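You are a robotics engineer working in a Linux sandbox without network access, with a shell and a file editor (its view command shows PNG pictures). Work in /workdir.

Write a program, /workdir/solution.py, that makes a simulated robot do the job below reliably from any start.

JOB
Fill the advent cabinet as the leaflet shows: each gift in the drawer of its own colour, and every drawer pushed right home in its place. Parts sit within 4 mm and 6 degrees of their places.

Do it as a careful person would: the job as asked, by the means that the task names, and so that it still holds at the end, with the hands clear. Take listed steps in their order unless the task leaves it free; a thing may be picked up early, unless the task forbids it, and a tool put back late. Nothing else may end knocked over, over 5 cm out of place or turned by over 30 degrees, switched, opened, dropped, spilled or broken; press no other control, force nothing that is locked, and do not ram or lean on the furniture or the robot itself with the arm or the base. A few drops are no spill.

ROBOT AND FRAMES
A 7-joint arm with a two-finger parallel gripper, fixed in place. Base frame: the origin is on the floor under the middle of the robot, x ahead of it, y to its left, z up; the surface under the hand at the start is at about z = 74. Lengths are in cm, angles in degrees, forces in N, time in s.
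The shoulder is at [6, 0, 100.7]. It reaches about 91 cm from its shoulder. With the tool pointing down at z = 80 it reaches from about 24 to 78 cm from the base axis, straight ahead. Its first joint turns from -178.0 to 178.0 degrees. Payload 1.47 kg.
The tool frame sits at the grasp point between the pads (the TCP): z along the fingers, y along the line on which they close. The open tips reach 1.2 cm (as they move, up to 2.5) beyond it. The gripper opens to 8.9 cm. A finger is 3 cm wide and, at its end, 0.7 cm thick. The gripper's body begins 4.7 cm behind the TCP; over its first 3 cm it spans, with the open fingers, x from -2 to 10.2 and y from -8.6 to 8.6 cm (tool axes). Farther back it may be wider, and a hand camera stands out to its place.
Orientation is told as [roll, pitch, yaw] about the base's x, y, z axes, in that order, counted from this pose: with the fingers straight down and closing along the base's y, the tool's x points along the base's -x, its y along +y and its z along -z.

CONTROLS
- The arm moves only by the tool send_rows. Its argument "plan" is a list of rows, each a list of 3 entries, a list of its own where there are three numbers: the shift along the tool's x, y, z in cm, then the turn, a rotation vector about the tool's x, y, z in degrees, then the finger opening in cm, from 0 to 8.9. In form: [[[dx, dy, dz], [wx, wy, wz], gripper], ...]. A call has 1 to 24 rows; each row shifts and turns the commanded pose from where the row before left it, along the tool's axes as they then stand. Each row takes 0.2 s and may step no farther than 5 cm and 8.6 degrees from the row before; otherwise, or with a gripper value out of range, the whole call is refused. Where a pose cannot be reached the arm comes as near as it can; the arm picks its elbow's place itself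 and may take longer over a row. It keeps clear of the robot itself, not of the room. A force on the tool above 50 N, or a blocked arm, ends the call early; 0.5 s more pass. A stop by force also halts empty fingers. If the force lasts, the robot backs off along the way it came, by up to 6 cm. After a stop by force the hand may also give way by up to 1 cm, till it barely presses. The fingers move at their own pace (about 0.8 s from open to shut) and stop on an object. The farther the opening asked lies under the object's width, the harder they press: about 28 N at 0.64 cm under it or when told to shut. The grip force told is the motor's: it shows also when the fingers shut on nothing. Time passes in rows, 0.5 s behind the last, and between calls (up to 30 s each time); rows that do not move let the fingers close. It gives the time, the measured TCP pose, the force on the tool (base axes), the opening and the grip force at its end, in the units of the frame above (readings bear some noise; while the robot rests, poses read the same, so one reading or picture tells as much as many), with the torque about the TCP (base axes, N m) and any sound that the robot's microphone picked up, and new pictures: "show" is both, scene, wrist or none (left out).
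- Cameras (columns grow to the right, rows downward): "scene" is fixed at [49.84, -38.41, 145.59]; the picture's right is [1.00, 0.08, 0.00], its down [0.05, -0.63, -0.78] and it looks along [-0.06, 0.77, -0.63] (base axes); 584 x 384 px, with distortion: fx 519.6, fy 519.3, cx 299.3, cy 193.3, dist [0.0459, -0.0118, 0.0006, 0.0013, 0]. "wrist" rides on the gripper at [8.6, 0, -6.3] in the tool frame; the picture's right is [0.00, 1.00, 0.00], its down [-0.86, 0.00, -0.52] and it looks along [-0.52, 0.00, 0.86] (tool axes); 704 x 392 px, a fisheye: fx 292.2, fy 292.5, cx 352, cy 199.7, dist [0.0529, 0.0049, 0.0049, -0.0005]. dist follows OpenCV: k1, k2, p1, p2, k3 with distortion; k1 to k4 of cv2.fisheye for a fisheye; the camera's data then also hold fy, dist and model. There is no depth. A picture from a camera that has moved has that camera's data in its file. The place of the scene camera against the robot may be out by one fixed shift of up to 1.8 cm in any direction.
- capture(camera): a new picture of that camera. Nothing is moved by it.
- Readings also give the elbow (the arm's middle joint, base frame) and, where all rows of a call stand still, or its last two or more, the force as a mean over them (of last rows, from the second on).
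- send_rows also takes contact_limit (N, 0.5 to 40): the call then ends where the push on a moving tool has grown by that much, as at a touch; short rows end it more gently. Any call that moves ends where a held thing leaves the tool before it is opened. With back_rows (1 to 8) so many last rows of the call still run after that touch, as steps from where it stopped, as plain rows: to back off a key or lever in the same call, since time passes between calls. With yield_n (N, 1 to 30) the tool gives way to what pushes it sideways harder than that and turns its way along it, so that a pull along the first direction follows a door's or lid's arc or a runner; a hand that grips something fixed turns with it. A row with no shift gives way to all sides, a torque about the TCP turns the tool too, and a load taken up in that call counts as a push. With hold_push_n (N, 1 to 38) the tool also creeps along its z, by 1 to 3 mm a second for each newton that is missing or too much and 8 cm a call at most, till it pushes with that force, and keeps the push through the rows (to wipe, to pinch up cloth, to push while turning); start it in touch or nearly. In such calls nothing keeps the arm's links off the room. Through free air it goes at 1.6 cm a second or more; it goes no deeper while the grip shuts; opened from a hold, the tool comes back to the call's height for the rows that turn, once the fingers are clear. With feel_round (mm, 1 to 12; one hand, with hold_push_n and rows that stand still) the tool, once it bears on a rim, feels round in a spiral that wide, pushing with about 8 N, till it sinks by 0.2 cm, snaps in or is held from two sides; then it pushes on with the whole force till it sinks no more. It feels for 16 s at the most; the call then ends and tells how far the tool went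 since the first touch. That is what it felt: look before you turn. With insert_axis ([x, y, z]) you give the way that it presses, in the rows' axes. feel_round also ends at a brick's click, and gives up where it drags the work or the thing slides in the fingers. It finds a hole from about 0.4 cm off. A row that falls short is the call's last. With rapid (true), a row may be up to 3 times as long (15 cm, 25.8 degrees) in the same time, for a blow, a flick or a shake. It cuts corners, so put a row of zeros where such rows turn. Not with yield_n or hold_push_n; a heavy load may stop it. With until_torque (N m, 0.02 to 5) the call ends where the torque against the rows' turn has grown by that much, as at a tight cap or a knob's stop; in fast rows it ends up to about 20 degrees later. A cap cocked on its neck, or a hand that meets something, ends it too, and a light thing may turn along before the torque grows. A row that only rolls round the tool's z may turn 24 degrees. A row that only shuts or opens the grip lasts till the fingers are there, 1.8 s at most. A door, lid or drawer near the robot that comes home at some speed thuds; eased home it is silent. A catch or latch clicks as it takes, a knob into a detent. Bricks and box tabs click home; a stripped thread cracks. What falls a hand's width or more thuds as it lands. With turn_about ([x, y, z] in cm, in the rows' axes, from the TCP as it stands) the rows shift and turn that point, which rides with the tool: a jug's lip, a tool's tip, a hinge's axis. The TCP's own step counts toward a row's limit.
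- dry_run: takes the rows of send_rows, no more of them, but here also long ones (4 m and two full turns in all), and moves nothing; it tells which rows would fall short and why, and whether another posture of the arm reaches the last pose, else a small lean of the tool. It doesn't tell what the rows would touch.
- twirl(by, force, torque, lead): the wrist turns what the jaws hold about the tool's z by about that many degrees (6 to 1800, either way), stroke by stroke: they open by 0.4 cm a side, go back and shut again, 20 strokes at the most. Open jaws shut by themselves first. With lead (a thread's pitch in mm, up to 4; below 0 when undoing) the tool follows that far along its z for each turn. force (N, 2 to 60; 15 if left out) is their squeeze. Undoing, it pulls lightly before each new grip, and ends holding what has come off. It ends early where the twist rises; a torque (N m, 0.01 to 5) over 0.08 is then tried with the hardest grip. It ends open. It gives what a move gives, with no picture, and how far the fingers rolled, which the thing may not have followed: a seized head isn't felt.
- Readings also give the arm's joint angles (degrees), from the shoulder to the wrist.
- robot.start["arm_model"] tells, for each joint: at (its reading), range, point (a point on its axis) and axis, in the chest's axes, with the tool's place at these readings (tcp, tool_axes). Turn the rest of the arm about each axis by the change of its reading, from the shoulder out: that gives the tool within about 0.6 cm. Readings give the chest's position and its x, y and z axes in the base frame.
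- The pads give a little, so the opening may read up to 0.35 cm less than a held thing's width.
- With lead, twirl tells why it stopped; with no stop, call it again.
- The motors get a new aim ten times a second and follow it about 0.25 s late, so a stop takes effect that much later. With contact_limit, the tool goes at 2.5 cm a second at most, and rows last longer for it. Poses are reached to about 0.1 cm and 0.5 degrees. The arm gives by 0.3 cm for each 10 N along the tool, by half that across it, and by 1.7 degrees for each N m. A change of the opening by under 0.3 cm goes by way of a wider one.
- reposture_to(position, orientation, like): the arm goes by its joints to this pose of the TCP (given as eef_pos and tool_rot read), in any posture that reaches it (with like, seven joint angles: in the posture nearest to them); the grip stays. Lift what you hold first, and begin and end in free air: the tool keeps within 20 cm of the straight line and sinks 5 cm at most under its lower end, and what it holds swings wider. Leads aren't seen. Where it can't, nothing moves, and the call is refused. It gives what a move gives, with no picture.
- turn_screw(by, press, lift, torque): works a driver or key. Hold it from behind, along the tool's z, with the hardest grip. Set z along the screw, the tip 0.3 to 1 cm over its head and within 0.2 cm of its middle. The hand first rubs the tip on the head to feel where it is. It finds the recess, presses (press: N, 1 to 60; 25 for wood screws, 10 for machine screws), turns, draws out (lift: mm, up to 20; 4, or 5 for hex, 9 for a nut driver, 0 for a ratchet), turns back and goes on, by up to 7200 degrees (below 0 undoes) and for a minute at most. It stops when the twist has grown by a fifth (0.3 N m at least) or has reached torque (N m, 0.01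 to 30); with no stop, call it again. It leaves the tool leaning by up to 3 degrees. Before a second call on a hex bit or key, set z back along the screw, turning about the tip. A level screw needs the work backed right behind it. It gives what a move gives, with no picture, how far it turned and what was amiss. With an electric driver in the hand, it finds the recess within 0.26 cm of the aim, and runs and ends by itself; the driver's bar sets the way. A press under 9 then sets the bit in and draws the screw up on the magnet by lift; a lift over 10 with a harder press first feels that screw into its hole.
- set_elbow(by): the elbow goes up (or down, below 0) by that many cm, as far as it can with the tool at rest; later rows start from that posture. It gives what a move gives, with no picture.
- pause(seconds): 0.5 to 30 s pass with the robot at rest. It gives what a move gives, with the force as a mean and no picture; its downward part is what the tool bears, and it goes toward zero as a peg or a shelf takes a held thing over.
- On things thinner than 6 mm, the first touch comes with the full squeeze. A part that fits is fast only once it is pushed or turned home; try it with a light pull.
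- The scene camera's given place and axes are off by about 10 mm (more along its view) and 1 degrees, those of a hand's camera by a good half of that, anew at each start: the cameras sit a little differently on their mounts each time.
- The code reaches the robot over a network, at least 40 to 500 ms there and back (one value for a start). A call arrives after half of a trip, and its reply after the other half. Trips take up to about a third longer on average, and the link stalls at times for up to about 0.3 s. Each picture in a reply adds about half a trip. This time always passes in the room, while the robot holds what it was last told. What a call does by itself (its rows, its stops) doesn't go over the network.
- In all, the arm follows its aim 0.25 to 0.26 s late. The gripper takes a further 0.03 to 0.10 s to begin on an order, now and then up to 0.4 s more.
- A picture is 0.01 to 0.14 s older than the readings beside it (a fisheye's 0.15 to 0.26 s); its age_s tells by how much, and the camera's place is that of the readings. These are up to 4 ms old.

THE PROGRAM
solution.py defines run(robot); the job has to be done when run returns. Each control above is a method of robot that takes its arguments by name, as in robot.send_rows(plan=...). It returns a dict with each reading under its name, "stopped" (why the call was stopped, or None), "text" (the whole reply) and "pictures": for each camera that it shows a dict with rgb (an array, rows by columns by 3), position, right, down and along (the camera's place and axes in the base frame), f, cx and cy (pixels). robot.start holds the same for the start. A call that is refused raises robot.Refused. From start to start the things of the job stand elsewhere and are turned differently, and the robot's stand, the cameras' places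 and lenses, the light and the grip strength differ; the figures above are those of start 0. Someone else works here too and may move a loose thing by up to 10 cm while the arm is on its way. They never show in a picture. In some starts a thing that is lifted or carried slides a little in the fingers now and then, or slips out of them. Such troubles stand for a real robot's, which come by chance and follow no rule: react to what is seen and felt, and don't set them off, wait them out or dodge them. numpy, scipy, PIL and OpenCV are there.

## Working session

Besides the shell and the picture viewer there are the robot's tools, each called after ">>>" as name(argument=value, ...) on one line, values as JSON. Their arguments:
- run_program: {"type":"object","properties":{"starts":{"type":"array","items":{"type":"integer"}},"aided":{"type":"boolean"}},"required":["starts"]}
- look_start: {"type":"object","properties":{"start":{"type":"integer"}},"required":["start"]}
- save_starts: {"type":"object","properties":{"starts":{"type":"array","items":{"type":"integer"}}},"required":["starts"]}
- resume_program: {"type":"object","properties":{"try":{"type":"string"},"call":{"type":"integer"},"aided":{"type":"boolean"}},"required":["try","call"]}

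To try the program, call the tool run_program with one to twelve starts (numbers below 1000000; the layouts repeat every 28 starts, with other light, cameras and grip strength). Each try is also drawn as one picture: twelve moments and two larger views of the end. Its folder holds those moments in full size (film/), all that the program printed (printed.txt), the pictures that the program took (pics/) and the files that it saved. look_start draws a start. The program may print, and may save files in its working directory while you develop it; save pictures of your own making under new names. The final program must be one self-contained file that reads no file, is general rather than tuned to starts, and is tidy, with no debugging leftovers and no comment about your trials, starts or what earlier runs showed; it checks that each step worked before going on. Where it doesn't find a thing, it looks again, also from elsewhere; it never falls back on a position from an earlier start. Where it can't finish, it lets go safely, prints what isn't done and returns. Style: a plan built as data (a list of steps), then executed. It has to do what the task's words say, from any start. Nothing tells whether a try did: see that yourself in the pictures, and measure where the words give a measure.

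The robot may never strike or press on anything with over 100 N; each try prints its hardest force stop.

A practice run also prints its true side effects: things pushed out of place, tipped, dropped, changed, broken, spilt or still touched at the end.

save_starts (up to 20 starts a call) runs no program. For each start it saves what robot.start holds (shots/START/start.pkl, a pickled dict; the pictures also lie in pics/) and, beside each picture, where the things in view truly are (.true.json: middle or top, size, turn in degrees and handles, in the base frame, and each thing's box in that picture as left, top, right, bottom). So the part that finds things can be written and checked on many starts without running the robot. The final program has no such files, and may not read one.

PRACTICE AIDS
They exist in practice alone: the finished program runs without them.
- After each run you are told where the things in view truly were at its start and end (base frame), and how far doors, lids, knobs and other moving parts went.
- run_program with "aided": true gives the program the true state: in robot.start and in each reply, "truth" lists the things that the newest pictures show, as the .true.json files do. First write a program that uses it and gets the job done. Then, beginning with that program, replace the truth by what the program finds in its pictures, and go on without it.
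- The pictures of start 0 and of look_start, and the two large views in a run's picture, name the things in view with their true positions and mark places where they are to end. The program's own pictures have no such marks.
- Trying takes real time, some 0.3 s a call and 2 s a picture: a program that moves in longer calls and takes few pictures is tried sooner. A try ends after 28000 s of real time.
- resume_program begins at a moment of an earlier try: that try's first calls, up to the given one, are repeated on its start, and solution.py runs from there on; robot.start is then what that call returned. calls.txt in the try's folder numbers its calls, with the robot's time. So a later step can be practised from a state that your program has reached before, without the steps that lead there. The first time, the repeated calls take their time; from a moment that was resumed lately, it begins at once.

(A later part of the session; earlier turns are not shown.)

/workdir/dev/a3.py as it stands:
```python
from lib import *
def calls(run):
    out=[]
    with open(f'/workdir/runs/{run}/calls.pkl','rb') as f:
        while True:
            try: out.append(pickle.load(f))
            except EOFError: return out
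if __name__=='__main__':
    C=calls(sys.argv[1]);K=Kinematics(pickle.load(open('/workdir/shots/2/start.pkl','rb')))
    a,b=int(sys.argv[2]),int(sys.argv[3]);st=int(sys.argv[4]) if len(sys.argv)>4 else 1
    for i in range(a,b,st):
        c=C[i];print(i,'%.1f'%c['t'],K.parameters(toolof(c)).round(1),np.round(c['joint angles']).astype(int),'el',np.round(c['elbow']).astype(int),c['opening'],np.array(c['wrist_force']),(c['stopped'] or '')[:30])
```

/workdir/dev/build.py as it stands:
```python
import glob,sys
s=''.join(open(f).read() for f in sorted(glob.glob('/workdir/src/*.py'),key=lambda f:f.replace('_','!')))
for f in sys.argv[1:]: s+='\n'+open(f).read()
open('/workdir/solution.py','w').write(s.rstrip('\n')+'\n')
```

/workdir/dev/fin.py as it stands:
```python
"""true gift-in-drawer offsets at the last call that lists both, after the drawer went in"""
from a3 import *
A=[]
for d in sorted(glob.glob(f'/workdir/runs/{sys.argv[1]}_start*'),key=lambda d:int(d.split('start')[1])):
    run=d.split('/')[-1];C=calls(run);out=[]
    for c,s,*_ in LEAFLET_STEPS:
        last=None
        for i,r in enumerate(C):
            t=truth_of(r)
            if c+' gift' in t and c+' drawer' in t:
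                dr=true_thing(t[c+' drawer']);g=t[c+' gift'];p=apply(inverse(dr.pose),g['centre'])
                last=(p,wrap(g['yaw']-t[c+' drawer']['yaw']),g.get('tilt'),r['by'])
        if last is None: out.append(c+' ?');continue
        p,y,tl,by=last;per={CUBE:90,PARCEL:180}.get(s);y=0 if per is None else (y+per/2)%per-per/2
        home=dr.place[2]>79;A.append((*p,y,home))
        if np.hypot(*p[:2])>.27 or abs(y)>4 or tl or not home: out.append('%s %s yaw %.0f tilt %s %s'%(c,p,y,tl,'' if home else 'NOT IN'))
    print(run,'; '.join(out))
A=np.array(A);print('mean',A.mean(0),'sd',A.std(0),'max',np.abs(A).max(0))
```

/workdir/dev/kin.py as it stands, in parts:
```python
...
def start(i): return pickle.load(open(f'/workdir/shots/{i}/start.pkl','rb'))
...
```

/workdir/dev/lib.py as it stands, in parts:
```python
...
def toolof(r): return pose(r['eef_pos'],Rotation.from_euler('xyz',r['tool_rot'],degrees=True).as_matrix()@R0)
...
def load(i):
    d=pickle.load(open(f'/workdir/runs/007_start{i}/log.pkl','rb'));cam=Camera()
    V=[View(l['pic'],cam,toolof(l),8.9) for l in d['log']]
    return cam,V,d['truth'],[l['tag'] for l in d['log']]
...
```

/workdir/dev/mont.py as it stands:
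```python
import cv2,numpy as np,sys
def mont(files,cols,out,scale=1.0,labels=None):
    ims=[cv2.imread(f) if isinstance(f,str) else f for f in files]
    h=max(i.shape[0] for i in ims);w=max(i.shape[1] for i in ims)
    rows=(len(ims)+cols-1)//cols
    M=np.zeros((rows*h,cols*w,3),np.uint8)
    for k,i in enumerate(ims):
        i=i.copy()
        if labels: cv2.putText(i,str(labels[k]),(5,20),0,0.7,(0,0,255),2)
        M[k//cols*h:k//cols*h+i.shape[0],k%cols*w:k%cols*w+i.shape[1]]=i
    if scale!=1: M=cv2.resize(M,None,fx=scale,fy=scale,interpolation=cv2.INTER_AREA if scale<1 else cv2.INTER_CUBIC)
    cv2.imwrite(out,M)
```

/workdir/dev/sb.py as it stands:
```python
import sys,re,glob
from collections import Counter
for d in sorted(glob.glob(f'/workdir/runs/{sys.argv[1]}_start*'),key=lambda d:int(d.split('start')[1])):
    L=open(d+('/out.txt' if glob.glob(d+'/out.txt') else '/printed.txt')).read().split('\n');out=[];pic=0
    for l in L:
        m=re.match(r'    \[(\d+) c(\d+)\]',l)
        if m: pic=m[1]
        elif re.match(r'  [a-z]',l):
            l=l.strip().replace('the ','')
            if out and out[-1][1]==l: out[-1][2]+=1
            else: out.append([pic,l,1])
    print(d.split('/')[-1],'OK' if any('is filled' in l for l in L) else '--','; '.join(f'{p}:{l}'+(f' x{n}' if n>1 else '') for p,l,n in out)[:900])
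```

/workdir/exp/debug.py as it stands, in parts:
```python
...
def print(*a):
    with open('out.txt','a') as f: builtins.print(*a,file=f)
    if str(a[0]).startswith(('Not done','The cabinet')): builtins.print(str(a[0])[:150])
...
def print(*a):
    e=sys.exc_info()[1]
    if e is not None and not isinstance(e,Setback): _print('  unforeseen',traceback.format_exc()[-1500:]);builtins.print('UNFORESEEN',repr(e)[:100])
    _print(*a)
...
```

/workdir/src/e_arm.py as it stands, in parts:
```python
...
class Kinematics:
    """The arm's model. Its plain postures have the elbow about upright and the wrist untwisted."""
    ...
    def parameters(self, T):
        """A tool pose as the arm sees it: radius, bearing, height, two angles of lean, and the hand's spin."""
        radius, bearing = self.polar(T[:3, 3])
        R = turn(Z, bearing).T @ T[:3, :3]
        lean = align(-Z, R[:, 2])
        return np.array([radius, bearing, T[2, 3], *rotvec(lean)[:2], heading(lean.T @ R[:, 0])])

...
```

```bash
cd /workdir; cat exp/debug.py; cp -r src bak/src11; python dev/build.py exp/debug.py
```

```text
import pickle, time, sys, traceback, builtins
np.set_printoptions(precision=2,suppress=True,linewidth=200)
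def print(*a):
    with open('out.txt','a') as f: builtins.print(*a,file=f)
    if str(a[0]).startswith(('Not done','The cabinet')): builtins.print(str(a[0])[:150])
_LOG=[];_T0=time.time();_J=[None]
def _wrap(cls,name,after):
    f=getattr(cls,name)
    def g(self,*a,**k):
        r=f(self,*a,**k)
        try: after(self,r,*a,**k)
        except Exception as e: print('    DEBUG ERROR',name,repr(e))
        return r
    setattr(cls,name,g)
def _state(w): return {t.name:(None if t.pose is None else t.pose.copy(),getattr(t.holder,'name','arm') if t.holder else None) for t in w.things}
def _pic(w,v):
    r=w.arm.reading;p=dict(r['pictures']['wrist']);p['rgb']=cv2.imencode('.png',p['rgb'])[1]
    fr=[f.name for f in traceback.extract_stack()[-7:-2] if f.name!='g']
    _LOG.append(dict(tag='>'.join(fr[-3:]),pic=p,tool=w.arm.pose,opening=r['opening'],truth=r.get('truth'),state=_state(w),mount=w.camera.mount.copy(),gain=w.camera.gain,t=r['t']))
    with open('log.pkl','ab') as f: pickle.dump(_LOG.pop(),f)
    _N[0]+=1
_N=[-1];_C=[0]
_wrap(World,'picture',_pic)
def D(*a): print(f'    [{_N[0]} c{_C[0]}]',*a)
def _note(arm,r,reading):
    _C[0]+=reading is not arm.robot.start
    odd=[k for k in reading if k.startswith('out of') or 'sound' in k or 'heard' in k]
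    q=np.array(reading['joint angles'])
    if reading['stopped'] or odd: D('t%.0f'%reading['t'],(reading['stopped'] or '').replace('the force on the tool changed by as much as was asked','touch').replace('stopped in ','').split(';')[0][:90],[(k[:12],str(reading[k])[:80]) for k in odd] or '','F',np.array(reading['wrist_force']),'q',q.round() if odd else '',traceback.extract_stack()[-6].name)
    with open('calls.pkl','ab') as f: pickle.dump({'by':[f.name for f in traceback.extract_stack()[:-2] if f.name!='g'][-7:],'wall':time.time(),'cpu':time.process_time(),**{k:v for k,v in reading.items() if k not in('pictures','text','arm_model')}},f)
_wrap(Arm,'note',_note)
def _find(w,r,t,views):
    if len(views)<5 and r and t.colour:
        o=w.besides(t);c=overlap(t,views,o)
        if c[0]<0.8 or t.tilt>1: D('find',t.name,t.place,'tilt %.0f'%t.tilt,np.array(c))
    elif not r: D('NOT FOUND',t.name,len(views))
_wrap(World,'find',_find)
_wrap(World,'follow_load',lambda w,r,l,v:D('load',l.name,'%.2f %.1f'%r,l.offset[:3,3]))
_fc=World.follow_cabinet
def _follow(w,v):
    b=w.cabinet.pose;_fc(w,v)
    if w.cabinet.pose is not None:
        d=inverse(b)@w.cabinet.pose;D('cab',d[:2,3],'%.2f'%heading(d[:3,0]),'sup %.2f'%edge_support(w.cabinet,[v],w.known(),tolerance=2))
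World.follow_cabinet=_follow
_fs=find_seat
def find_seat(g,d,v):
    T,s=_fs(g,d,v);D('seat',g.name,T[:2,3],'%.0f sc %.2f'%(heading(T[:3,0]),s));return T,s
_wrap(World,'follow_drawer',lambda w,r,d,h,v:D('home',d.name,r,'%.2f'%(d.offset[1,3]-cell(0,0)[1,3]),'%.2f'%overlap(d,[v],w.besides(d))[0]))
_wrap(Handler,'pick',lambda h,r,t,g:D('picked',t.name,'op',h.arm.opening,'of %.2f'%g.width,h.kinematics.parameters(t.pose@g.pose).round()))
_wrap(Handler,'set_down',lambda h,r,T,**k:D('set down',T[:3,3]))
_wrap(Job,'try_cell',lambda h,r,d,home:D('cell',r,np.array(h.arm.reading['wrist_force'])@h.world.cabinet.pose[:3,:3],'q',np.round(h.arm.reading['joint angles'])))
_wrap(Arm,'reposture',lambda a,r,T,q:D('reposture'))
def _dump(h,r): pickle.dump((_state(h.world),h.world.camera.mount),open('survey.pkl','wb'))
_wrap(Handler,'survey',_dump)
_wrap(Handler,'survey',lambda h,r:D('cam',h.world.camera.mount[:3,3],rotvec(h.world.camera.mount[:3,:3]),'missing',[t.name for t in h.world.missing()],'odd',[(t.name,round(t.tilt)) for t in h.world.known() if t.tilt>1]))
_print=print
def print(*a):
    e=sys.exc_info()[1]
    if e is not None and not isinstance(e,Setback): _print('  unforeseen',traceback.format_exc()[-1500:]);builtins.print('UNFORESEEN',repr(e)[:100])
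    _print(*a)
_run=run
def run(robot):
    _run(robot);D('real %.0f cpu %.0f'%(time.time()-_T0,time.process_time()))
```

>>> run_program(starts=[137,145,134,143,38,42,43,45,46,47,48,49], aided=true)

```text
start 137: the program ran to its end; ended at 1141 s after 560 calls; force stops 0; side effects: none; picture: runs/040_start137/film.png
truly, at the start (base frame, cm): advent cabinet middle [40.6, 50.5, 83.5], turned -45.0 degrees; red drawer middle [26.1, 60.6, 76.7], turned -5.0 degrees; red ribbon reel middle [28.3, 51.6, 75.8], turned -74.0 degrees; green drawer middle [33.9, 29.5, 76.7], turned -109.0 degrees; green ink cube middle [61.4, 35.3, 75.8], turned 41.0 degrees; yellow drawer middle [54.6, 23.2, 76.7], turned -154.0 degrees; yellow glitter pot middle [8.1, 64.8, 75.0], turned 84.0 degrees; blue drawer middle [4.4, 56.2, 76.7], turned 37.0 degrees; blue tiny parcel middle [31.7, 43.3, 75.8], turned -8.0 degrees; pink drawer middle [43.4, 13.4, 76.7], turned -158.0 degrees; pink ink cube middle [34.7, 39.8, 75.8], turned -156.0 degrees; teal drawer middle [17.9, 66.3, 76.7], turned 87.0 degrees; teal glitter pot middle [26.6, 24.7, 75.0], turned 79.0 degrees; orange drawer middle [17.2, 50.5, 76.7], turned -169.0 degrees; orange tiny parcel middle [20.0, 33.1, 74.9], turned 140.0 degrees; purple drawer middle [49.2, 34.4, 76.7], turned -45.0 degrees
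truly, at the end (base frame, cm): advent cabinet middle [40.7, 50.6, 83.5], turned -44.0 degrees; red drawer middle [33.8, 54.9, 84.5], turned -44.0 degrees; green drawer middle [37.6, 51.2, 84.5], turned -44.0 degrees; yellow drawer middle [41.4, 47.5, 84.5], turned -44.0 degrees; blue drawer middle [45.2, 43.7, 84.5], turned -44.0 degrees; pink drawer middle [33.8, 54.9, 80.3], turned -44.0 degrees; teal drawer middle [37.6, 51.2, 80.3], turned -44.0 degrees; orange drawer middle [41.4, 47.5, 80.3], turned -44.0 degrees; purple drawer middle [45.3, 43.7, 80.3], turned -44.0 degrees; black project board middle [33.6, 43.5, 74.4], turned -45.0 degrees
The cabinet is filled.

start 145: the program ran to its end; ended at 1097 s after 536 calls; force stops 0; side effects: none; picture: runs/040_start145/film.png
truly, at the start (base frame, cm): advent cabinet middle [43.7, 57.9, 83.3], turned 39.0 degrees; red drawer middle [30.9, 60.9, 76.7], turned 121.0 degrees; red ribbon reel middle [23.2, 63.8, 75.8], turned -54.0 degrees; green drawer middle [47.5, 26.6, 76.7], turned 76.0 degrees; green ink cube middle [40.2, 42.6, 75.8], turned 141.0 degrees; yellow drawer middle [63.2, 30.0, 76.7], turned 4.0 degrees; yellow glitter pot middle [47.2, 41.4, 75.9], turned -60.0 degrees; blue drawer middle [8.3, 57.8, 76.4], turned 97.0 degrees; blue tiny parcel middle [57.5, 44.1, 75.8], turned -108.0 degrees; pink drawer middle [50.2, 15.0, 76.7], turned -47.0 degrees; pink ink cube middle [35.9, 34.9, 75.8], turned -123.0 degrees; teal drawer middle [24.4, 79.4, 75.8], turned 69.0 degrees; teal glitter pot middle [29.8, 30.2, 75.0], turned -73.0 degrees; orange drawer middle [19.8, 47.5, 76.7], turned 16.0 degrees; orange tiny parcel middle [72.9, 16.1, 74.9], turned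 -124.0 degrees; purple drawer middle [53.3, 34.3, 76.7], turned -50.0 degrees
truly, at the end (base frame, cm): advent cabinet middle [40.0, 55.5, 83.5], turned -45.0 degrees; red drawer middle [33.1, 59.8, 84.5], turned -45.0 degrees; green drawer middle [36.9, 56.1, 84.5], turned -45.0 degrees; yellow drawer middle [40.7, 52.3, 84.5], turned -45.0 degrees; blue drawer middle [44.5, 48.6, 84.5], turned -45.0 degrees; pink drawer middle [33.1, 59.9, 80.3], turned -45.0 degrees; teal drawer middle [36.9, 56.1, 80.3], turned -45.0 degrees; orange drawer middle [40.7, 52.4, 80.3], turned -45.0 degrees; purple drawer middle [44.5, 48.6, 80.3], turned -45.0 degrees; black project board middle [40.7, 43.5, 74.4], turned -45.0 degrees
The cabinet is filled.

start 134: the program ran to its end; ended at 1119 s after 502 calls; force stops 0; side effects: none; picture: runs/040_start134/film.png
truly, at the start (base frame, cm): advent cabinet middle [47.9, 48.8, 83.1], turned 76.0 degrees; red drawer middle [23.1, 51.8, 76.7], turned 130.0 degrees; red ribbon reel middle [30.8, 39.2, 75.8], turned -26.0 degrees; green drawer middle [40.0, 18.1, 76.7], turned -45.0 degrees; green ink cube middle [14.6, 45.3, 75.8], turned 179.0 degrees; yellow drawer middle [54.6, 16.7, 76.7], turned -88.0 degrees; yellow glitter pot middle [41.1, 27.8, 75.9], turned 178.0 degrees; blue drawer middle [9.1, 49.0, 76.7], turned -45.0 degrees; blue tiny parcel middle [5.2, 54.3, 74.9], turned 16.0 degrees; pink drawer middle [42.3, 7.6, 76.7], turned 111.0 degrees; pink ink cube middle [57.4, 7.8, 74.9], turned 91.0 degrees; teal drawer middle [13.1, 61.9, 76.4], turned -171.0 degrees; teal glitter pot middle [8.3, 36.1, 75.2], turned -45.0 degrees; orange drawer middle [21.8, 38.1, 76.7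], turned -105.0 degrees; orange tiny parcel middle [31.7, 14.8, 74.9], turned 135.0 degrees; purple drawer middle [52.0, 31.8, 76.7], turned 46.0 degrees
truly, at the end (base frame, cm): advent cabinet middle [41.0, 43.8, 83.5], turned -45.0 degrees; red drawer middle [34.1, 48.3, 84.5], turned -45.0 degrees; green drawer middle [37.9, 44.4, 84.5], turned -45.0 degrees; yellow drawer middle [41.7, 40.7, 84.5], turned -45.0 degrees; blue drawer middle [45.4, 36.9, 84.5], turned -45.0 degrees; pink drawer middle [34.2, 48.3, 80.3], turned -45.0 degrees; teal drawer middle [37.9, 44.5, 80.3], turned -45.0 degrees; orange drawer middle [41.6, 40.7, 80.3], turned -45.0 degrees; purple drawer middle [45.5, 36.8, 80.3], turned -45.0 degrees; black project board middle [33.6, 36.4, 74.4], turned -45.0 degrees
The cabinet is filled.

start 143: the program ran to its end; ended at 1288 s after 628 calls; force stops 0; side effects: none; picture: runs/040_start143/film.png
truly, at the start (base frame, cm): advent cabinet middle [33.1, 60.5, 83.2], turned -125.0 degrees; red drawer middle [17.4, 59.1, 76.7], turned -45.0 degrees; red ribbon reel middle [33.0, 41.5, 75.8], turned 76.0 degrees; green drawer middle [29.2, 24.4, 76.7], turned 138.0 degrees; green ink cube middle [23.1, 63.4, 75.8], turned -37.0 degrees; yellow drawer middle [48.9, 28.0, 76.7], turned -90.0 degrees; yellow glitter pot middle [19.3, 27.9, 75.4], turned -127.0 degrees; blue drawer middle [-6.1, 72.4, 75.8], turned -110.0 degrees; blue tiny parcel middle [14.7, 47.1, 75.8], turned -92.0 degrees; pink drawer middle [39.1, 19.0, 76.7], turned -45.0 degrees; pink ink cube middle [26.2, 33.1, 75.8], turned 71.0 degrees; teal drawer middle [7.1, 68.4, 76.7], turned -15.0 degrees; teal glitter pot middle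 [3.1, 41.0, 75.2], turned -43.0 degrees; orange drawer middle [6.1, 52.9, 76.7], turned 70.0 degrees; orange tiny parcel middle [25.4, 46.6, 75.8], turned 126.0 degrees; purple drawer middle [42.1, 34.4, 76.7], turned -45.0 degrees
truly, at the end (base frame, cm): advent cabinet middle [33.9, 51.0, 83.5], turned -45.0 degrees; red drawer middle [27.0, 55.4, 84.5], turned -45.0 degrees; green drawer middle [30.7, 51.7, 84.5], turned -45.0 degrees; yellow drawer middle [34.6, 47.8, 84.5], turned -45.0 degrees; blue drawer middle [38.3, 44.1, 84.5], turned -45.0 degrees; pink drawer middle [27.0, 55.4, 80.3], turned -45.0 degrees; teal drawer middle [30.7, 51.7, 80.3], turned -45.0 degrees; orange drawer middle [34.5, 47.9, 80.3], turned -45.0 degrees; purple drawer middle [38.3, 44.1, 80.3], turned -45.0 degrees; black project board middle [26.5, 43.5, 74.4], turned -45.0 degrees
The cabinet is filled.

start 38: the program ran to its end; ended at 987 s after 496 calls; force stops 0; side effects: none; picture: runs/040_start38/film.png
truly, at the start (base frame, cm): advent cabinet middle [54.8, 36.4, 83.5], turned -45.0 degrees; red drawer middle [38.6, 45.0, 76.7], turned -45.0 degrees; red ribbon reel middle [12.4, 46.0, 74.9], turned 48.0 degrees; green drawer middle [48.4, 6.1, 76.6], turned 101.0 degrees; green ink cube middle [55.0, -2.9, 75.2], turned 126.0 degrees; yellow drawer middle [72.0, 17.0, 76.7], turned 128.0 degrees; yellow glitter pot middle [26.8, 27.5, 75.4], turned -140.0 degrees; blue drawer middle [21.0, 49.0, 76.3], turned -137.0 degrees; blue tiny parcel middle [37.9, 29.3, 75.8], turned 110.0 degrees; pink drawer middle [60.3, 4.9, 76.7], turned -45.0 degrees; pink ink cube middle [56.6, 10.7, 75.8], turned 150.0 degrees; teal drawer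 middle [24.1, 61.4, 75.8], turned -74.0 degrees; teal glitter pot middle [48.1, 53.0, 75.0], turned -114.0 degrees; orange drawer middle [29.5, 39.4, 76.7], turned 114.0 degrees; orange tiny parcel middle [41.6, 32.9, 75.8], turned 136.0 degrees; purple drawer middle [59.0, 17.2, 76.7], turned -113.0 degrees
truly, at the end (base frame, cm): advent cabinet middle [54.8, 36.4, 83.5], turned -45.0 degrees; red drawer middle [47.9, 40.8, 84.5], turned -45.0 degrees; green drawer middle [51.6, 37.1, 84.5], turned -45.0 degrees; yellow drawer middle [55.4, 33.3, 84.5], turned -45.0 degrees; blue drawer middle [59.2, 29.5, 84.5], turned -45.0 degrees; pink drawer middle [47.9, 40.8, 80.3], turned -45.0 degrees; teal drawer middle [51.6, 37.1, 80.3], turned -45.0 degrees; orange drawer middle [55.4, 33.3, 80.3], turned -45.0 degrees; purple drawer middle [59.2, 29.5, 80.3], turned -45.0 degrees; black project board middle [47.7, 29.3, 74.4], turned -45.0 degrees
The cabinet is filled.

start 42: the program ran to its end; ended at 1084 s after 505 calls; force stops 0; side effects: none; picture: runs/040_start42/film.png
truly, at the start (base frame, cm): advent cabinet middle [37.1, 54.1, 83.5], turned -45.0 degrees; red drawer middle [21.1, 55.5, 76.7], turned -126.0 degrees; red ribbon reel middle [5.7, 48.0, 74.9], turned -148.0 degrees; green drawer middle [39.4, 30.4, 76.7], turned -41.0 degrees; green ink cube middle [50.3, 46.0, 75.8], turned -168.0 degrees; yellow drawer middle [52.1, 29.2, 76.7], turned 48.0 degrees; yellow glitter pot middle [30.7, 22.8, 75.0], turned -34.0 degrees; blue drawer middle [3.1, 57.5, 76.7], turned 107.0 degrees; blue tiny parcel middle [42.1, 38.9, 75.8], turned 25.0 degrees; pink drawer middle [40.8, 14.3, 76.6], turned 120.0 degrees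; pink ink cube middle [23.8, 35.4, 75.8], turned 31.0 degrees; teal drawer middle [7.0, 69.6, 76.4], turned -63.0 degrees; teal glitter pot middle [29.8, 47.3, 75.9], turned -20.0 degrees; orange drawer middle [10.5, 43.3, 76.4], turned 135.0 degrees; orange tiny parcel middle [23.5, 47.7, 75.8], turned 32.0 degrees; purple drawer middle [47.7, 36.6, 76.7], turned 135.0 degrees
truly, at the end (base frame, cm): advent cabinet middle [37.1, 54.1, 83.5], turned -45.0 degrees; red drawer middle [30.2, 58.5, 84.5], turned -45.0 degrees; green drawer middle [34.0, 54.7, 84.5], turned -45.0 degrees; yellow drawer middle [37.8, 50.9, 84.5], turned -45.0 degrees; blue drawer middle [41.5, 47.2, 84.5], turned -45.0 degrees; pink drawer middle [30.2, 58.5, 80.3], turned -45.0 degrees; teal drawer middle [34.0, 54.7, 80.3], turned -45.0 degrees; orange drawer middle [37.8, 50.9, 80.3], turned -45.0 degrees; purple drawer middle [41.5, 47.2, 80.3], turned -45.0 degrees; black project board middle [30.1, 47.0, 74.4], turned -45.0 degrees
The cabinet is filled.

start 43: the program ran to its end; ended at 1240 s after 588 calls; force stops 0; side effects: none; picture: runs/040_start43/film.png
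truly, at the start (base frame, cm): advent cabinet middle [40.6, 57.6, 83.5], turned -45.0 degrees; red drawer middle [21.4, 63.1, 76.7], turned 43.0 degrees; red ribbon reel middle [60.1, 43.3, 75.8], turned 6.0 degrees; green drawer middle [40.0, 32.2, 76.7], turned -45.0 degrees; green ink cube middle [27.2, 31.6, 74.9], turned -126.0 degrees; yellow drawer middle [56.0, 29.4, 76.7], turned 11.0 degrees; yellow glitter pot middle [40.9, 45.5, 75.9], turned -133.0 degrees; blue drawer middle [11.1, 58.4, 76.7], turned 114.0 degrees; blue tiny parcel middle [35.4, 35.4, 75.8], turned -167.0 degrees; pink drawer middle [43.3, 21.0, 76.7], turned 146.0 degrees; pink ink cube middle [35.4, 51.7, 75.8], turned 70.0 degrees; teal drawer middle [14.4, 77.1, 76.4], turned -122.0 degrees; teal glitter pot middle [9.4, 49.0, 75.0], turned -41.0 degrees; orange drawer middle [24.3, 53.4, 76.7], turned -61.0 degrees; orange tiny parcel middle [30.1, 48.7, 75.8], turned -31.0 degrees; purple drawer middle [48.2, 36.5, 76.7], turned 38.0 degrees
truly, at the end (base frame, cm): advent cabinet middle [37.5, 54.5, 83.5], turned -45.0 degrees; red drawer middle [30.6, 59.0, 84.5], turned -45.0 degrees; green drawer middle [34.4, 55.2, 84.5], turned -45.0 degrees; yellow drawer middle [38.1, 51.4, 84.5], turned -45.0 degrees; blue drawer middle [41.9, 47.6, 84.5], turned -45.0 degrees; pink drawer middle [30.6, 59.0, 80.3], turned -45.0 degrees; teal drawer middle [34.4, 55.2, 80.3], turned -45.0 degrees; orange drawer middle [38.1, 51.4, 80.3], turned -45.0 degrees; purple drawer middle [41.9, 47.6, 80.3], turned -45.0 degrees; black project board middle [33.6, 50.6, 74.4], turned -45.0 degrees
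The cabinet is filled.

start 45: the program ran to its end; ended at 983 s after 486 calls; force stops 0; side effects: none; picture: runs/040_start45/film.png
truly, at the start (base frame, cm): advent cabinet middle [40.6, 57.6, 83.5], turned -45.0 degrees; red drawer middle [19.5, 61.6, 76.7], turned -38.0 degrees; red ribbon reel middle [24.0, 54.2, 75.8], turned -178.0 degrees; green drawer middle [42.8, 32.8, 76.7], turned 153.0 degrees; green ink cube middle [36.8, 47.0, 75.8], turned 18.0 degrees; yellow drawer middle [55.4, 35.3, 76.7], turned -45.0 degrees; blue drawer middle [9.7, 67.8, 76.7], turned 176.0 degrees; blue tiny parcel middle [29.2, 44.3, 75.8], turned -140.0 degrees; pink drawer middle [49.8, 24.8, 76.7], turned -46.0 degrees; teal drawer middle [20.6, 75.5, 76.7], turned 154.0 degrees; teal glitter pot middle [15.5, 43.3, 75.2], turned -41.0 degrees; orange drawer middle [10.5, 53.5, 76.7], turned -30.0 degrees; orange tiny parcel middle [34.0, 51.5, 75.8], turned -138.0 degrees; purple drawer middle [48.8, 40.6, 76.7], turned -134.0 degrees; purple ribbon reel middle [24.0, 69.9, 75.8], turned -67.0 degrees
truly, at the end (base frame, cm): advent cabinet middle [30.4, 68.4, 83.5], turned -45.0 degrees; red drawer middle [23.5, 72.9, 84.5], turned -45.0 degrees; green drawer middle [27.3, 69.1, 84.5], turned -45.0 degrees; yellow drawer middle [31.0, 65.3, 84.5], turned -45.0 degrees; blue drawer middle [34.8, 61.5, 84.5], turned -45.0 degrees; pink drawer middle [23.5, 72.9, 80.3], turned -45.0 degrees; teal drawer middle [27.2, 69.2, 80.3], turned -45.0 degrees; orange drawer middle [31.0, 65.3, 80.3], turned -45.0 degrees; purple drawer middle [34.8, 61.5, 80.3], turned -45.0 degrees; black project board middle [33.6, 50.6, 74.4], turned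 -45.0 degrees
The cabinet is filled.

start 46: the program ran to its end; ended at 1805 s after 846 calls; force stops 0; side effects: none; picture: runs/040_start46/film.png
truly, at the start (base frame, cm): advent cabinet middle [26.5, 57.6, 83.5], turned -45.0 degrees; red drawer middle [16.2, 55.6, 76.7], turned 55.0 degrees; red ribbon reel middle [11.5, 63.5, 75.8], turned -100.0 degrees; green drawer middle [22.0, 29.5, 76.7], turned 155.0 degrees; green ink cube middle [24.9, 48.6, 75.8], turned 121.0 degrees; yellow drawer middle [41.3, 32.4, 76.7], turned -140.0 degrees; yellow glitter pot middle [16.3, 71.4, 75.9], turned -77.0 degrees; blue drawer middle [-8.2, 63.3, 76.7], turned 116.0 degrees; blue tiny parcel middle [11.4, 32.7, 74.9], turned -103.0 degrees; pink drawer middle [29.9, 23.7, 76.7], turned -148.0 degrees; pink ink cube middle [37.6, 66.6, 74.9], turned -98.0 degrees; teal drawer middle [2.5, 66.2, 76.7], turned 133.0 degrees; teal glitter pot middle [16.1, 41.0, 75.9], turned -143.0 degrees; orange drawer middle [-5.0, 51.9, 76.4], turned 32.0 degrees; orange tiny parcel middle [36.9, 18.4, 74.9], turned 27.0 degrees; purple drawer middle [33.6, 40.1, 76.7], turned 97.0 degrees
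truly, at the end (base frame, cm): advent cabinet middle [26.6, 57.7, 83.5], turned -44.0 degrees; red drawer middle [19.6, 62.0, 84.5], turned -44.0 degrees; green drawer middle [23.4, 58.3, 84.5], turned -44.0 degrees; yellow drawer middle [27.3, 54.5, 84.5], turned -44.0 degrees; blue drawer middle [31.1, 50.8, 84.5], turned -44.0 degrees; pink drawer middle [19.6, 62.1, 80.3], turned -44.0 degrees; teal drawer middle [23.5, 58.3, 80.3], turned -44.0 degrees; orange drawer middle [27.3, 54.6, 80.3], turned -44.0 degrees; purple drawer middle [31.0, 50.7, 80.3], turned -45.0 degrees; black project board middle [19.4, 50.6, 74.4], turned -45.0 degrees
The cabinet is filled.

start 47: the program ran to its end; ended at 604 s after 291 calls; force stops 0; side effects: none; picture: runs/040_start47/film.png
truly, at the start (base frame, cm): advent cabinet middle [33.6, 50.5, 83.5], turned -45.0 degrees; red drawer middle [7.2, 59.9, 76.7], turned 48.0 degrees; red ribbon reel middle [30.8, 39.7, 75.8], turned 16.0 degrees; green drawer middle [35.4, 28.2, 76.7], turned -134.0 degrees; green ink cube middle [17.2, 30.3, 75.4], turned 44.0 degrees; yellow drawer middle [48.3, 28.2, 76.7], turned -45.0 degrees; yellow glitter pot middle [24.8, 20.1, 75.0], turned 37.0 degrees; blue drawer middle [-4.2, 59.7, 76.3], turned 125.0 degrees; blue tiny parcel middle [23.2, 67.2, 75.8], turned 14.0 degrees; pink drawer middle [35.2, 12.9, 76.7], turned -48.0 degrees; pink ink cube middle [21.6, 23.3, 74.9], turned 51.0 degrees; teal drawer middle [9.1, 69.8, 76.8], turned 39.0 degrees; teal glitter pot middle [15.2, 36.0, 75.9], turned -140.0 degrees; orange drawer middle [3.5, 43.6, 76.5], turned -86.0 degrees; orange tiny parcel middle [24.1, 33.0, 75.8], turned 9.0 degrees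; purple drawer middle [40.7, 34.5, 76.7], turned 146.0 degrees
truly, at the end (base frame, cm): advent cabinet middle [33.6, 50.5, 83.5], turned -45.0 degrees; red drawer middle [26.7, 54.9, 84.5], turned -45.0 degrees; green drawer middle [17.2, 45.3, 76.7], turned 27.0 degrees; green ink cube middle [16.2, 46.7, 76.2], turned 25.0 degrees; yellow drawer middle [48.3, 28.2, 76.7], turned -45.0 degrees; yellow glitter pot middle [24.8, 20.1, 75.0], turned 37.0 degrees; blue drawer middle [-4.2, 59.7, 76.3], turned 125.0 degrees; blue tiny parcel middle [23.2, 67.2, 75.8], turned 14.0 degrees; pink drawer middle [35.2, 12.9, 76.7], turned -48.0 degrees; pink ink cube middle [21.6, 23.3, 74.9], turned 51.0 degrees; teal drawer middle [9.1, 69.9, 76.8], turned 39.0 degrees; teal glitter pot middle [15.2, 36.0, 75.9], turned -140.0 degrees; orange drawer middle [3.5, 43.6, 76.5], turned -86.0 degrees; orange tiny parcel middle [24.1, 33.0, 75.8], turned 9.0 degrees; purple drawer middle [40.7, 34.5, 76.7], turned 146.0 degrees; purple ribbon reel middle [51.5, 37.5, 75.8], turned 2.0 degrees
Not done: slide the green drawer into its cell; push the green drawer home; put the yellow gift into its drawer; centre the yellow gift; slide the yel

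start 48: the program ran to its end; ended at 1254 s after 597 calls; force stops 0; side effects: none; picture: runs/040_start48/film.png
truly, at the start (base frame, cm): advent cabinet middle [51.0, 51.7, 83.1], turned 74.0 degrees; red drawer middle [27.9, 51.6, 76.7], turned -167.0 degrees; red ribbon reel middle [31.5, 38.2, 75.8], turned 55.0 degrees; green drawer middle [43.6, 21.6, 76.7], turned -45.0 degrees; green ink cube middle [61.5, 13.7, 74.9], turned -52.0 degrees; yellow drawer middle [58.9, 24.7, 76.7], turned -45.0 degrees; yellow glitter pot middle [39.5, 28.8, 75.9], turned 135.0 degrees; blue drawer middle [12.4, 56.3, 76.7], turned -13.0 degrees; blue tiny parcel middle [43.7, 32.4, 75.8], turned -52.0 degrees; pink drawer middle [51.2, 18.1, 76.7], turned 56.0 degrees; pink ink cube middle [57.1, 35.8, 75.8], turned 85.0 degrees; teal drawer middle [19.8, 72.9, 75.8], turned 140.0 degrees; teal glitter pot middle [34.9, 21.2, 75.9], turned 58.0 degrees; orange drawer middle [21.4, 43.1, 76.7], turned 52.0 degrees; orange tiny parcel middle [37.3, 58.2, 75.8], turned -48.0 degrees; purple drawer middle [52.8, 30.8, 76.7], turned -45.0 degrees
truly, at the end (base frame, cm): advent cabinet middle [44.6, 47.3, 83.5], turned -45.0 degrees; red drawer middle [37.7, 51.8, 84.5], turned -45.0 degrees; green drawer middle [41.4, 48.0, 84.5], turned -45.0 degrees; yellow drawer middle [45.3, 44.2, 84.5], turned -45.0 degrees; blue drawer middle [49.0, 40.4, 84.5], turned -45.0 degrees; pink drawer middle [37.7, 51.8, 80.3], turned -45.0 degrees; teal drawer middle [41.5, 48.0, 80.3], turned -45.0 degrees; orange drawer middle [45.2, 44.2, 80.3], turned -45.0 degrees; purple drawer middle [49.0, 40.4, 80.3], turned -45.0 degrees; black project board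 middle [37.1, 40.0, 74.4], turned -45.0 degrees
The cabinet is filled.

start 49: the program ran to its end; ended at 1274 s after 573 calls; force stops 0; side effects: none; picture: runs/040_start49/film.png
truly, at the start (base frame, cm): advent cabinet middle [33.0, 54.4, 83.5], turned 0.0 degrees; red drawer middle [10.5, 50.0, 76.7], turned 81.0 degrees; red ribbon reel middle [40.0, 44.5, 75.8], turned -1.0 degrees; green drawer middle [50.6, 32.5, 76.7], turned -17.0 degrees; green ink cube middle [25.6, 38.8, 75.8], turned 39.0 degrees; yellow drawer middle [59.4, 42.9, 76.7], turned 25.0 degrees; yellow glitter pot middle [3.1, 52.1, 75.9], turned -10.0 degrees; blue drawer middle [4.7, 30.0, 76.7], turned -41.0 degrees; blue tiny parcel middle [32.9, 43.3, 75.8], turned 54.0 degrees; pink drawer middle [60.0, 29.4, 76.7], turned 44.0 degrees; pink ink cube middle [23.6, 46.5, 75.8], turned 69.0 degrees; teal drawer middle [-1.0, 42.4, 76.0], turned 76.0 degrees; teal glitter pot middle [31.8, 64.3, 75.0], turned -156.0 degrees; orange drawer middle [22.8, 30.7, 76.7], turned 170.0 degrees; orange tiny parcel middle [68.2, 35.1, 74.9], turned 150.0 degrees; purple drawer middle [50.5, 49.1, 76.7], turned 0.0 degrees
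truly, at the end (base frame, cm): advent cabinet middle [36.0, 54.8, 83.5], turned 0.0 degrees; red drawer middle [27.9, 53.1, 84.5], turned 0.0 degrees; green drawer middle [33.4, 53.1, 84.5], turned 0.0 degrees; yellow drawer middle [38.6, 53.1, 84.5], turned 0.0 degrees; blue drawer middle [44.0, 53.0, 84.5], turned 0.0 degrees; pink drawer middle [28.0, 53.1, 80.3], turned 0.0 degrees; teal drawer middle [33.4, 53.1, 80.3], turned 0.0 degrees; orange drawer middle [38.7, 53.1, 80.3], turned 0.0 degrees; purple drawer middle [44.1, 53.0, 80.3], turned 0.0 degrees; black project board middle [33.0, 44.5, 74.4], turned 0.0 degrees
The cabinet is filled.
```

```bash
cd /workdir; python dev/build.py; grep -n -A45 "slide the green" runs/040_start47/out.txt | head -70 | cut -c1-220; grep "^  [a-z]" runs/040_start47/out.txt | sort | uniq -c; cd dev; OMP_NUM_THREADS=1 python sb.py 040 | cut -c1-200 | head -40;  OMP_NUM_THREADS=1 python fin.py 040 | cut -c1-200 | head -30
```

```text
61:slide the green drawer into its cell
62-    [27 c144] seat green gift [-0.16  0.04] 0 sc 0.98
63-    [27 c148] picked green drawer op 4.79 of 4.80 [ 46.  74.  80.  20. -22.  43.]
64-    [28 c149] load green drawer 0.18 0.0 [2.6  0.39 2.84]
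65-    [29 c152] cab [0.03 0.  ] 0.10 sup 0.81
66-    [29 c152] load green drawer 0.01 0.0 [2.6  0.39 2.85]
67-    [29 c152] seat green gift [ 0.74 -0.56] 1 sc 0.99
68-  the green gift has slid in its drawer
69-    [30 c153] load green drawer 0.00 0.0 [2.6  0.39 2.85]
70-    [30 c154] t322  [('out of reach', 'row 1')] F [-0.3 -0.1 -1.6] q [126.  -3. -59. 146. -62.  16.  80.] set_down
71-    [30 c157] t334 row 12: touch  F [ 0.1 -0.1  0.1] q  feel_down
72-    [30 c159] set down [16.68 46.36 76.7 ]
73-    [30 c160] reposture
74-centre the green gift
75-    [32 c166] seat green gift [ 0.71 -0.56] 2 sc 0.99
76-    [32 c169] t358 row 8: touch  F [-0.1  0.   0.7] q  feel_down
77-    [33 c174] seat green gift [-0.16 -0.2 ] -1 sc 0.98
78-    [33 c177] t373 row 9: touch  F [ 0.7 -0.1  0.9] q  feel_down
79-    [34 c182] seat green gift [0.17 0.1 ] 0 sc 0.98
80:slide the green drawer into its cell
81-    [35 c183] seat green gift [0.17 0.1 ] 0 sc 0.98
82-    [35 c187] picked green drawer op 4.82 of 4.80 [ 45.  74.  80.  20. -22.  42.]
83-    [36 c188] load green drawer 0.15 0.0 [2.55 0.41 2.71]
84-    [36 c190] t402  [('out of reach', "row 16 (row 16: the arm would meet the robot's body; short by 0.7 cm and 0.0 deg")] F [ 0.5  1.  -0.2] q [162.  25. -79. 148.  48.   5.  -3.] take_way
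85-  the arm was stopped on its way
86-    [37 c193] load green drawer 0.01 0.0 [2.55 0.41 2.72]
87-  there is no spot for the green drawer
88-    [38 c194] load green drawer 0.00 0.0 [2.55 0.41 2.72]
89-  there is no spot for the green drawer
90-    [39 c195] load green drawer 0.00 0.0 [2.55 0.41 2.72]
91-  there is no spot for the green drawer
92-    [40 c196] load green drawer 0.00 0.0 [2.55 0.41 2.72]
93-  there is no spot for the green drawer
94-    [41 c197] load green drawer 0.00 0.0 [2.55 0.41 2.72]
95-  there is no spot for the green drawer
96-    [42 c198] load green drawer 0.00 0.0 [2.55 0.41 2.72]
97-  there is no spot for the green drawer
98-    [43 c199] load green drawer 0.00 0.0 [2.55 0.41 2.72]
99-  there is no spot for the green drawer
100-    [44 c200] load green drawer 0.00 0.0 [2.55 0.41 2.72]
101-  there is no spot for the green drawer
102-    [45 c201] load green drawer 0.00 0.0 [2.55 0.41 2.72]
103-  there is no spot for the green drawer
104-    [46 c202] load green drawer 0.00 0.0 [2.55 0.41 2.72]
105-  there is no spot for the green drawer
106-    [47 c203] load green drawer 0.00 0.0 [2.55 0.41 2.72]
107-  there is no spot for the green drawer
108-    [48 c204] load green drawer 0.00 0.0 [2.55 0.41 2.72]
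109-  there is no spot for the green drawer
110-    [49 c205] load green drawer 0.00 0.0 [2.55 0.41 2.72]
111-  there is no spot for the green drawer
112-    [50 c206] load green drawer 0.00 0.0 [2.55 0.41 2.72]
113-  there is no spot for the green drawer
114-    [51 c207] load green drawer 0.00 0.0 [2.55 0.41 2.72]
115-  there is no spot for the green drawer
116-    [52 c208] load green drawer 0.00 0.0 [2.55 0.41 2.72]
117-  there is no spot for the green drawer
118-    [53 c209] load green drawer 0.00 0.0 [2.55 0.41 2.72]
119-  there is no spot for the green drawer
120-    [54 c210] load green drawer 0.00 0.0 [2.55 0.41 2.72]
121-  there is no spot for the green drawer
122-    [55 c211] load green drawer 0.00 0.0 [2.55 0.41 2.72]
123-  there is no spot for the green drawer
124-    [56 c212] load green drawer 0.00 0.0 [2.55 0.41 2.72]
125-  there is no spot for the green drawer
--
275:Not done: slide the green drawer into its cell; push the green drawer home; put the yellow gift into its drawer; centre the yellow gift; slide the yellow drawer into its cell; push the yellow drawer home; put the blu
276-    [130 c291] real 825 cpu 128
      1   the arm was stopped on its way
      1   the fingers didn't close squarely on the green gift
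      1   the green gift has slid in its drawer
     94   there is no spot for the green drawer
040_start38 OK 
040_start42 OK 
040_start43 OK 8:teal drawer touched down too early; 71:orange gift slipped out of fingers; 82:purple gift can't be gripped as it lies; 87:purple gift slipped out of fingers
040_start45 OK 
040_start46 OK 25:green gift has slid in its drawer x3; 56:yellow gift doesn't stand in its drawer x2
040_start47 -- 17:fingers didn't close squarely on green gift; 29:green gift has slid in its drawer; 36:arm was stopped on its way; 37:there is no spot for green drawer x94
040_start48 OK 57:pink gift has slid in its drawer; 79:orange gift slipped out of fingers
040_start49 OK 19:fingers didn't close squarely on green gift; 51:pink drawer slipped out of fingers; 64:teal gift slipped out of fingers
040_start134 OK 39:blue gift slipped out of fingers
040_start137 OK 47:blue gift has slid in its drawer; 81:arm was stopped on its way; 83:purple drawer touched down too early
040_start143 OK 23:green drawer can't be gripped as it lies; 64:there is no free way x2; 80:fingers met something on their way to orange gift
040_start145 OK 19:green gift slipped out of fingers; 20:fingers didn't close squarely on green gift; 23:green gift can't be gripped as it lies; 52:pink gift slipped out of fingers
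040_start38 
040_start42 pink [-0.28 -0.05 -0.5 ] yaw 0 tilt 0 ; purple ?
040_start43 purple ?
040_start45 
040_start46 
040_start47 green [-0.26  0.8  -0.5 ] yaw -2 tilt 0 NOT IN; yellow [-10.89 -23.24  -1.7 ] yaw 0 tilt 0 NOT IN; blue [ -9.57 -27.65  -0.5 ] yaw 69 tilt 0 NOT IN; pink [-16.83  -4.05  -1.8 ] yaw 9 tilt 
040_start48 purple ?
040_start49 purple ?
040_start134 green [ 0.07  0.3  -0.5 ] yaw 0 tilt 0 ; blue [ 0.14  0.23 -0.5 ] yaw -1 tilt 0 ; purple ?
040_start137 purple ?
040_start143 purple [-0.28 -0.05 -0.5 ] yaw 0 tilt 0 
040_start145 red [-0.14  0.23 -0.5 ] yaw 0 tilt 0 ; green [-0.28 -0.05 -0.5 ] yaw -2 tilt 0 ; teal [-0.14  0.23 -0.4 ] yaw 0 tilt 0 ; purple ?
mean [-0.5  -0.75 -0.51 -0.44  0.93] sd [ 3.18  5.43  0.2  11.73  0.25] max [16.83 31.08  1.8  85.    1.  ]
```

```bash
cd /workdir/dev; cat > /tmp/d2.py <<'EOF'
import sys; sys.path.insert(0,'/workdir/dev')
from lib import *
def loadall(f):
    L=[]
    with open(f,'rb') as h:
        while True:
            try: L.append(pickle.load(h))
            except EOFError: return L
if __name__=='__main__':
    r=sys.argv[1];C=loadall(f'/workdir/runs/{r}/calls.pkl')
    K=Kinematics(pickle.load(open('/workdir/shots/0/start.pkl','rb')))
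    for i in eval(sys.argv[2]):
        c=C[i];print(i,'t%.0f'%c['t'],np.round(c['joint angles']).astype(int),K.parameters(toolof(c)).round().astype(int),np.round(c['elbow']).astype(int),'>'.join(c['by'][-6:-1]),[str(v)[:60] for k,v in c.items() if k.startswith('out of')] or '')
EOF
cp /tmp/d2.py jt.py; python jt.py 040_start47 'list(range(143,162))+list(range(182,194))' | cut -c1-220; grep -B3 -A8 "arm was stopped" ../runs/040_start137/out.txt | cut -c1-220; grep -B6 -A3 "no free way" ../runs/040_start143/out.txt | cut -c1-200
```

```text
143 t298 [ 52  -1  15 145  57  27 -99] [ 44  72  85  21 -21  45] [  8   4 130] reach_for>travel>take_way>move>follow 
144 t299 [ 52  -1  15 145  57  27 -99] [ 44  72  85  21 -21  45] [  8   4 130] reach_for>inspect>look>picture>rest 
145 t301 [  52   -1   15  145   58   27 -100] [ 44  72  85  21 -22  44] [  8   4 130] run>slide_in>pick>move>follow 
146 t305 [  53   14   19  141   75   17 -117] [ 46  74  78  20 -22  43] [ 12  10 128] slide_in>pick>feel_down>move>follow 
147 t306 [  53   14   19  141   75   17 -117] [ 46  74  78  20 -22  43] [ 12  10 128] run>slide_in>pick>set_grip>rest 
148 t308 [  53   10   18  142   70   19 -111] [ 46  74  80  20 -22  43] [ 11   9 129] run>slide_in>pick>move>follow 
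149 t308 [  53   10   19  142   70   19 -111] [ 46  74  80  20 -22  43] [ 11   9 129] run>slide_in>look>picture>rest 
150 t314 [ 60   2  20 151  51  -4 -47] [ 46  71  84   2 -30   4] [  7   6 130] slide_in>travel>take_way>move>follow 
151 t318 [126  -3 -59 146 -62  16  80] [ 46  69  86 -13 -27 -24] [  9   3 130] slide_in>travel>take_way>move>follow 
152 t319 [126  -3 -59 146 -62  16  80] [ 46  69  86 -13 -27 -24] [  9   3 130] slide_in>try_cell>look>picture>rest 
153 t321 [126  -3 -59 146 -62  16  80] [ 46  69  86 -13 -27 -24] [  9   3 130] run>run>regroup>picture>rest 
154 t322 [126  -3 -59 146 -62  16  80] [ 46  69  86 -13 -27 -24] [  9   3 130] regroup>put_load_down>set_down>travel_to_one_of>travel ['row 1']
155 t327 [147 -28 -89 151 -52   9   4] [ 44  72  86  13 -28  25] [ 20  -3 127] travel_to_one_of>travel>take_way>move>follow 
156 t331 [ 158  -43 -103  147  -56   16  -18] [ 44  74  82  21 -22  43] [ 27  -3 121] travel_to_one_of>travel>take_way>move>follow 
157 t334 [ 171  -42 -118  144  -61    8  -13] [ 45  74  78  20 -22  43] [ 28   1 121] put_load_down>set_down>feel_down>move>follow 
158 t335 [ 171  -42 -117  144  -61    8  -13] [ 45  74  78  20 -22  43] [ 28   1 121] put_load_down>set_down>let_go>set_grip>rest 
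159 t336 [148 -45 -93 149 -52  22 -21] [ 43  72  85  21 -22  45] [ 27  -7 121] regroup>put_load_down>set_down>move>follow 
160 t339 [  69   -3   -1  148   58   27 -101] [ 43  72  85  21 -21  45] [  7   4 130] regroup>views_from>travel>straighten>swing_to 
161 t343 [ 45 -30  26 148  23  37 -17] [ 42  72  99   0 -25   0] [ -3  -6 128] views_from>travel>take_way>move>follow 
182 t381 [ 61  -2   7 146  57  27 -99] [ 44  73  85  21 -21  44] [  7   4 130] reach_for>inspect>look>picture>rest 
183 t382 [ 61  -2   7 146  57  27 -99] [ 44  73  85  21 -21  44] [  7   4 130] reach_for>inspect>look>picture>rest 
184 t384 [ 60  -2   7 146  57  27 -99] [ 44  72  85  21 -21  45] [  7   4 130] run>slide_in>pick>move>follow 
185 t388 [  61   13   11  141   77   19 -118] [ 45  74  78  21 -22  42] [ 11  11 128] slide_in>pick>feel_down>move>follow 
186 t390 [  61   13   11  141   77   19 -118] [ 45  74  78  21 -22  42] [ 11  11 128] run>slide_in>pick>set_grip>rest 
187 t391 [  61    9   10  142   71   21 -112] [ 45  74  80  21 -22  43] [  9   9 129] run>slide_in>pick>move>follow 
188 t392 [  61    9   10  142   71   21 -112] [ 45  74  80  21 -22  43] [ 10   9 129] run>slide_in>look>picture>rest 
189 t398 [ 68   2  13 150  56  -4 -52] [ 45  71  84   2 -30   4] [  7   6 130] slide_in>travel>take_way>move>follow 
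190 t402 [162  25 -79 148  48   5  -3] [ 46  69  84 -13 -27 -25] [ -5   9 127] slide_in>travel>take_way>move>follow ["row 16 (row 16: the arm would meet the robot's body; short b"]
191 t407 [ 76   0  -1 147  69  12 -87] [ 45  73  84  13 -27  25] [  7   5 130] slide_in>travel>take_way>move>follow 
192 t411 [  72    9   -1  142   73   22 -113] [ 45  74  80  21 -22  43] [  9   9 129] slide_in>travel>take_way>move>follow 
193 t412 [  72    9   -1  142   73   22 -113] [ 45  74  80  21 -22  43] [  9   9 129] run>run>regroup>picture>rest 
    [81 c474] t969  [('out of reach', 'row 1')] F [ 0.3 -0.8  0. ] q [ 103.   24.  -61.  132. -105.  -19.  116.] carry
    [81 c475] t972  [('out of reach', 'row 13 (row 13: joint 7 at its end (1 is at the shoulder); short by 0.7 cm and 3')] F [ 0.  -0.5 -1. ] q [  93.   77. -101.   94.  -94.  -88.  176.] take_way
    [81 c478] reposture
  the arm was stopped on its way
put the purple gift into its drawer
    [83 c490] picked purple drawer op 5.6 of 5.60 [ 56.  38.  81.  30.   4. -82.]
    [83 c492] t1008 row 7: touch  F [-0.1  0.1  0.2] q  feel_down
  the purple drawer touched down too early
    [84 c494] load purple drawer 1.72 0.0 [1.43 0.03 3.68]
    [84 c496] t1016 row 12: touch  F [0.4 0.3 0.4] q  feel_down
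    [84 c498] set down [52.56 26.1  76.71]
put the purple gift into its drawer
put the teal gift into its drawer
    [62 c391] reposture
    [64 c396] find teal drawer [ 7.28 69.24 76.56] tilt 14 [0.93 0.15 0.02 2.  ]
    [64 c400] picked teal drawer op 4.77 of 4.80 [ 69.  89.  80. -12.   3. -14.]
    [64 c402] t821 row 12: touch  F [-0.6  0.6 -0.8] q  feel_down
    [64 c404] set down [14.6  44.78 76.7 ]
  there is no free way
put the teal gift into its drawer
    [65 c408] t832  [('out of reach', 'row 1')] F [-0.2  0.2  0.8] q [ 61. -28.  17. 148.  15.  35. -11.] carry
  there is no free way
put the teal gift into its drawer
    [67 c413] find teal gift [ 3.16 40.92 75.26] tilt 90 [0.96 0.09 0.   1.  ]
    [67 c417] picked teal gift op 1.96 of 2.00 [41. 94. 79. -0. -0. 41.]
```

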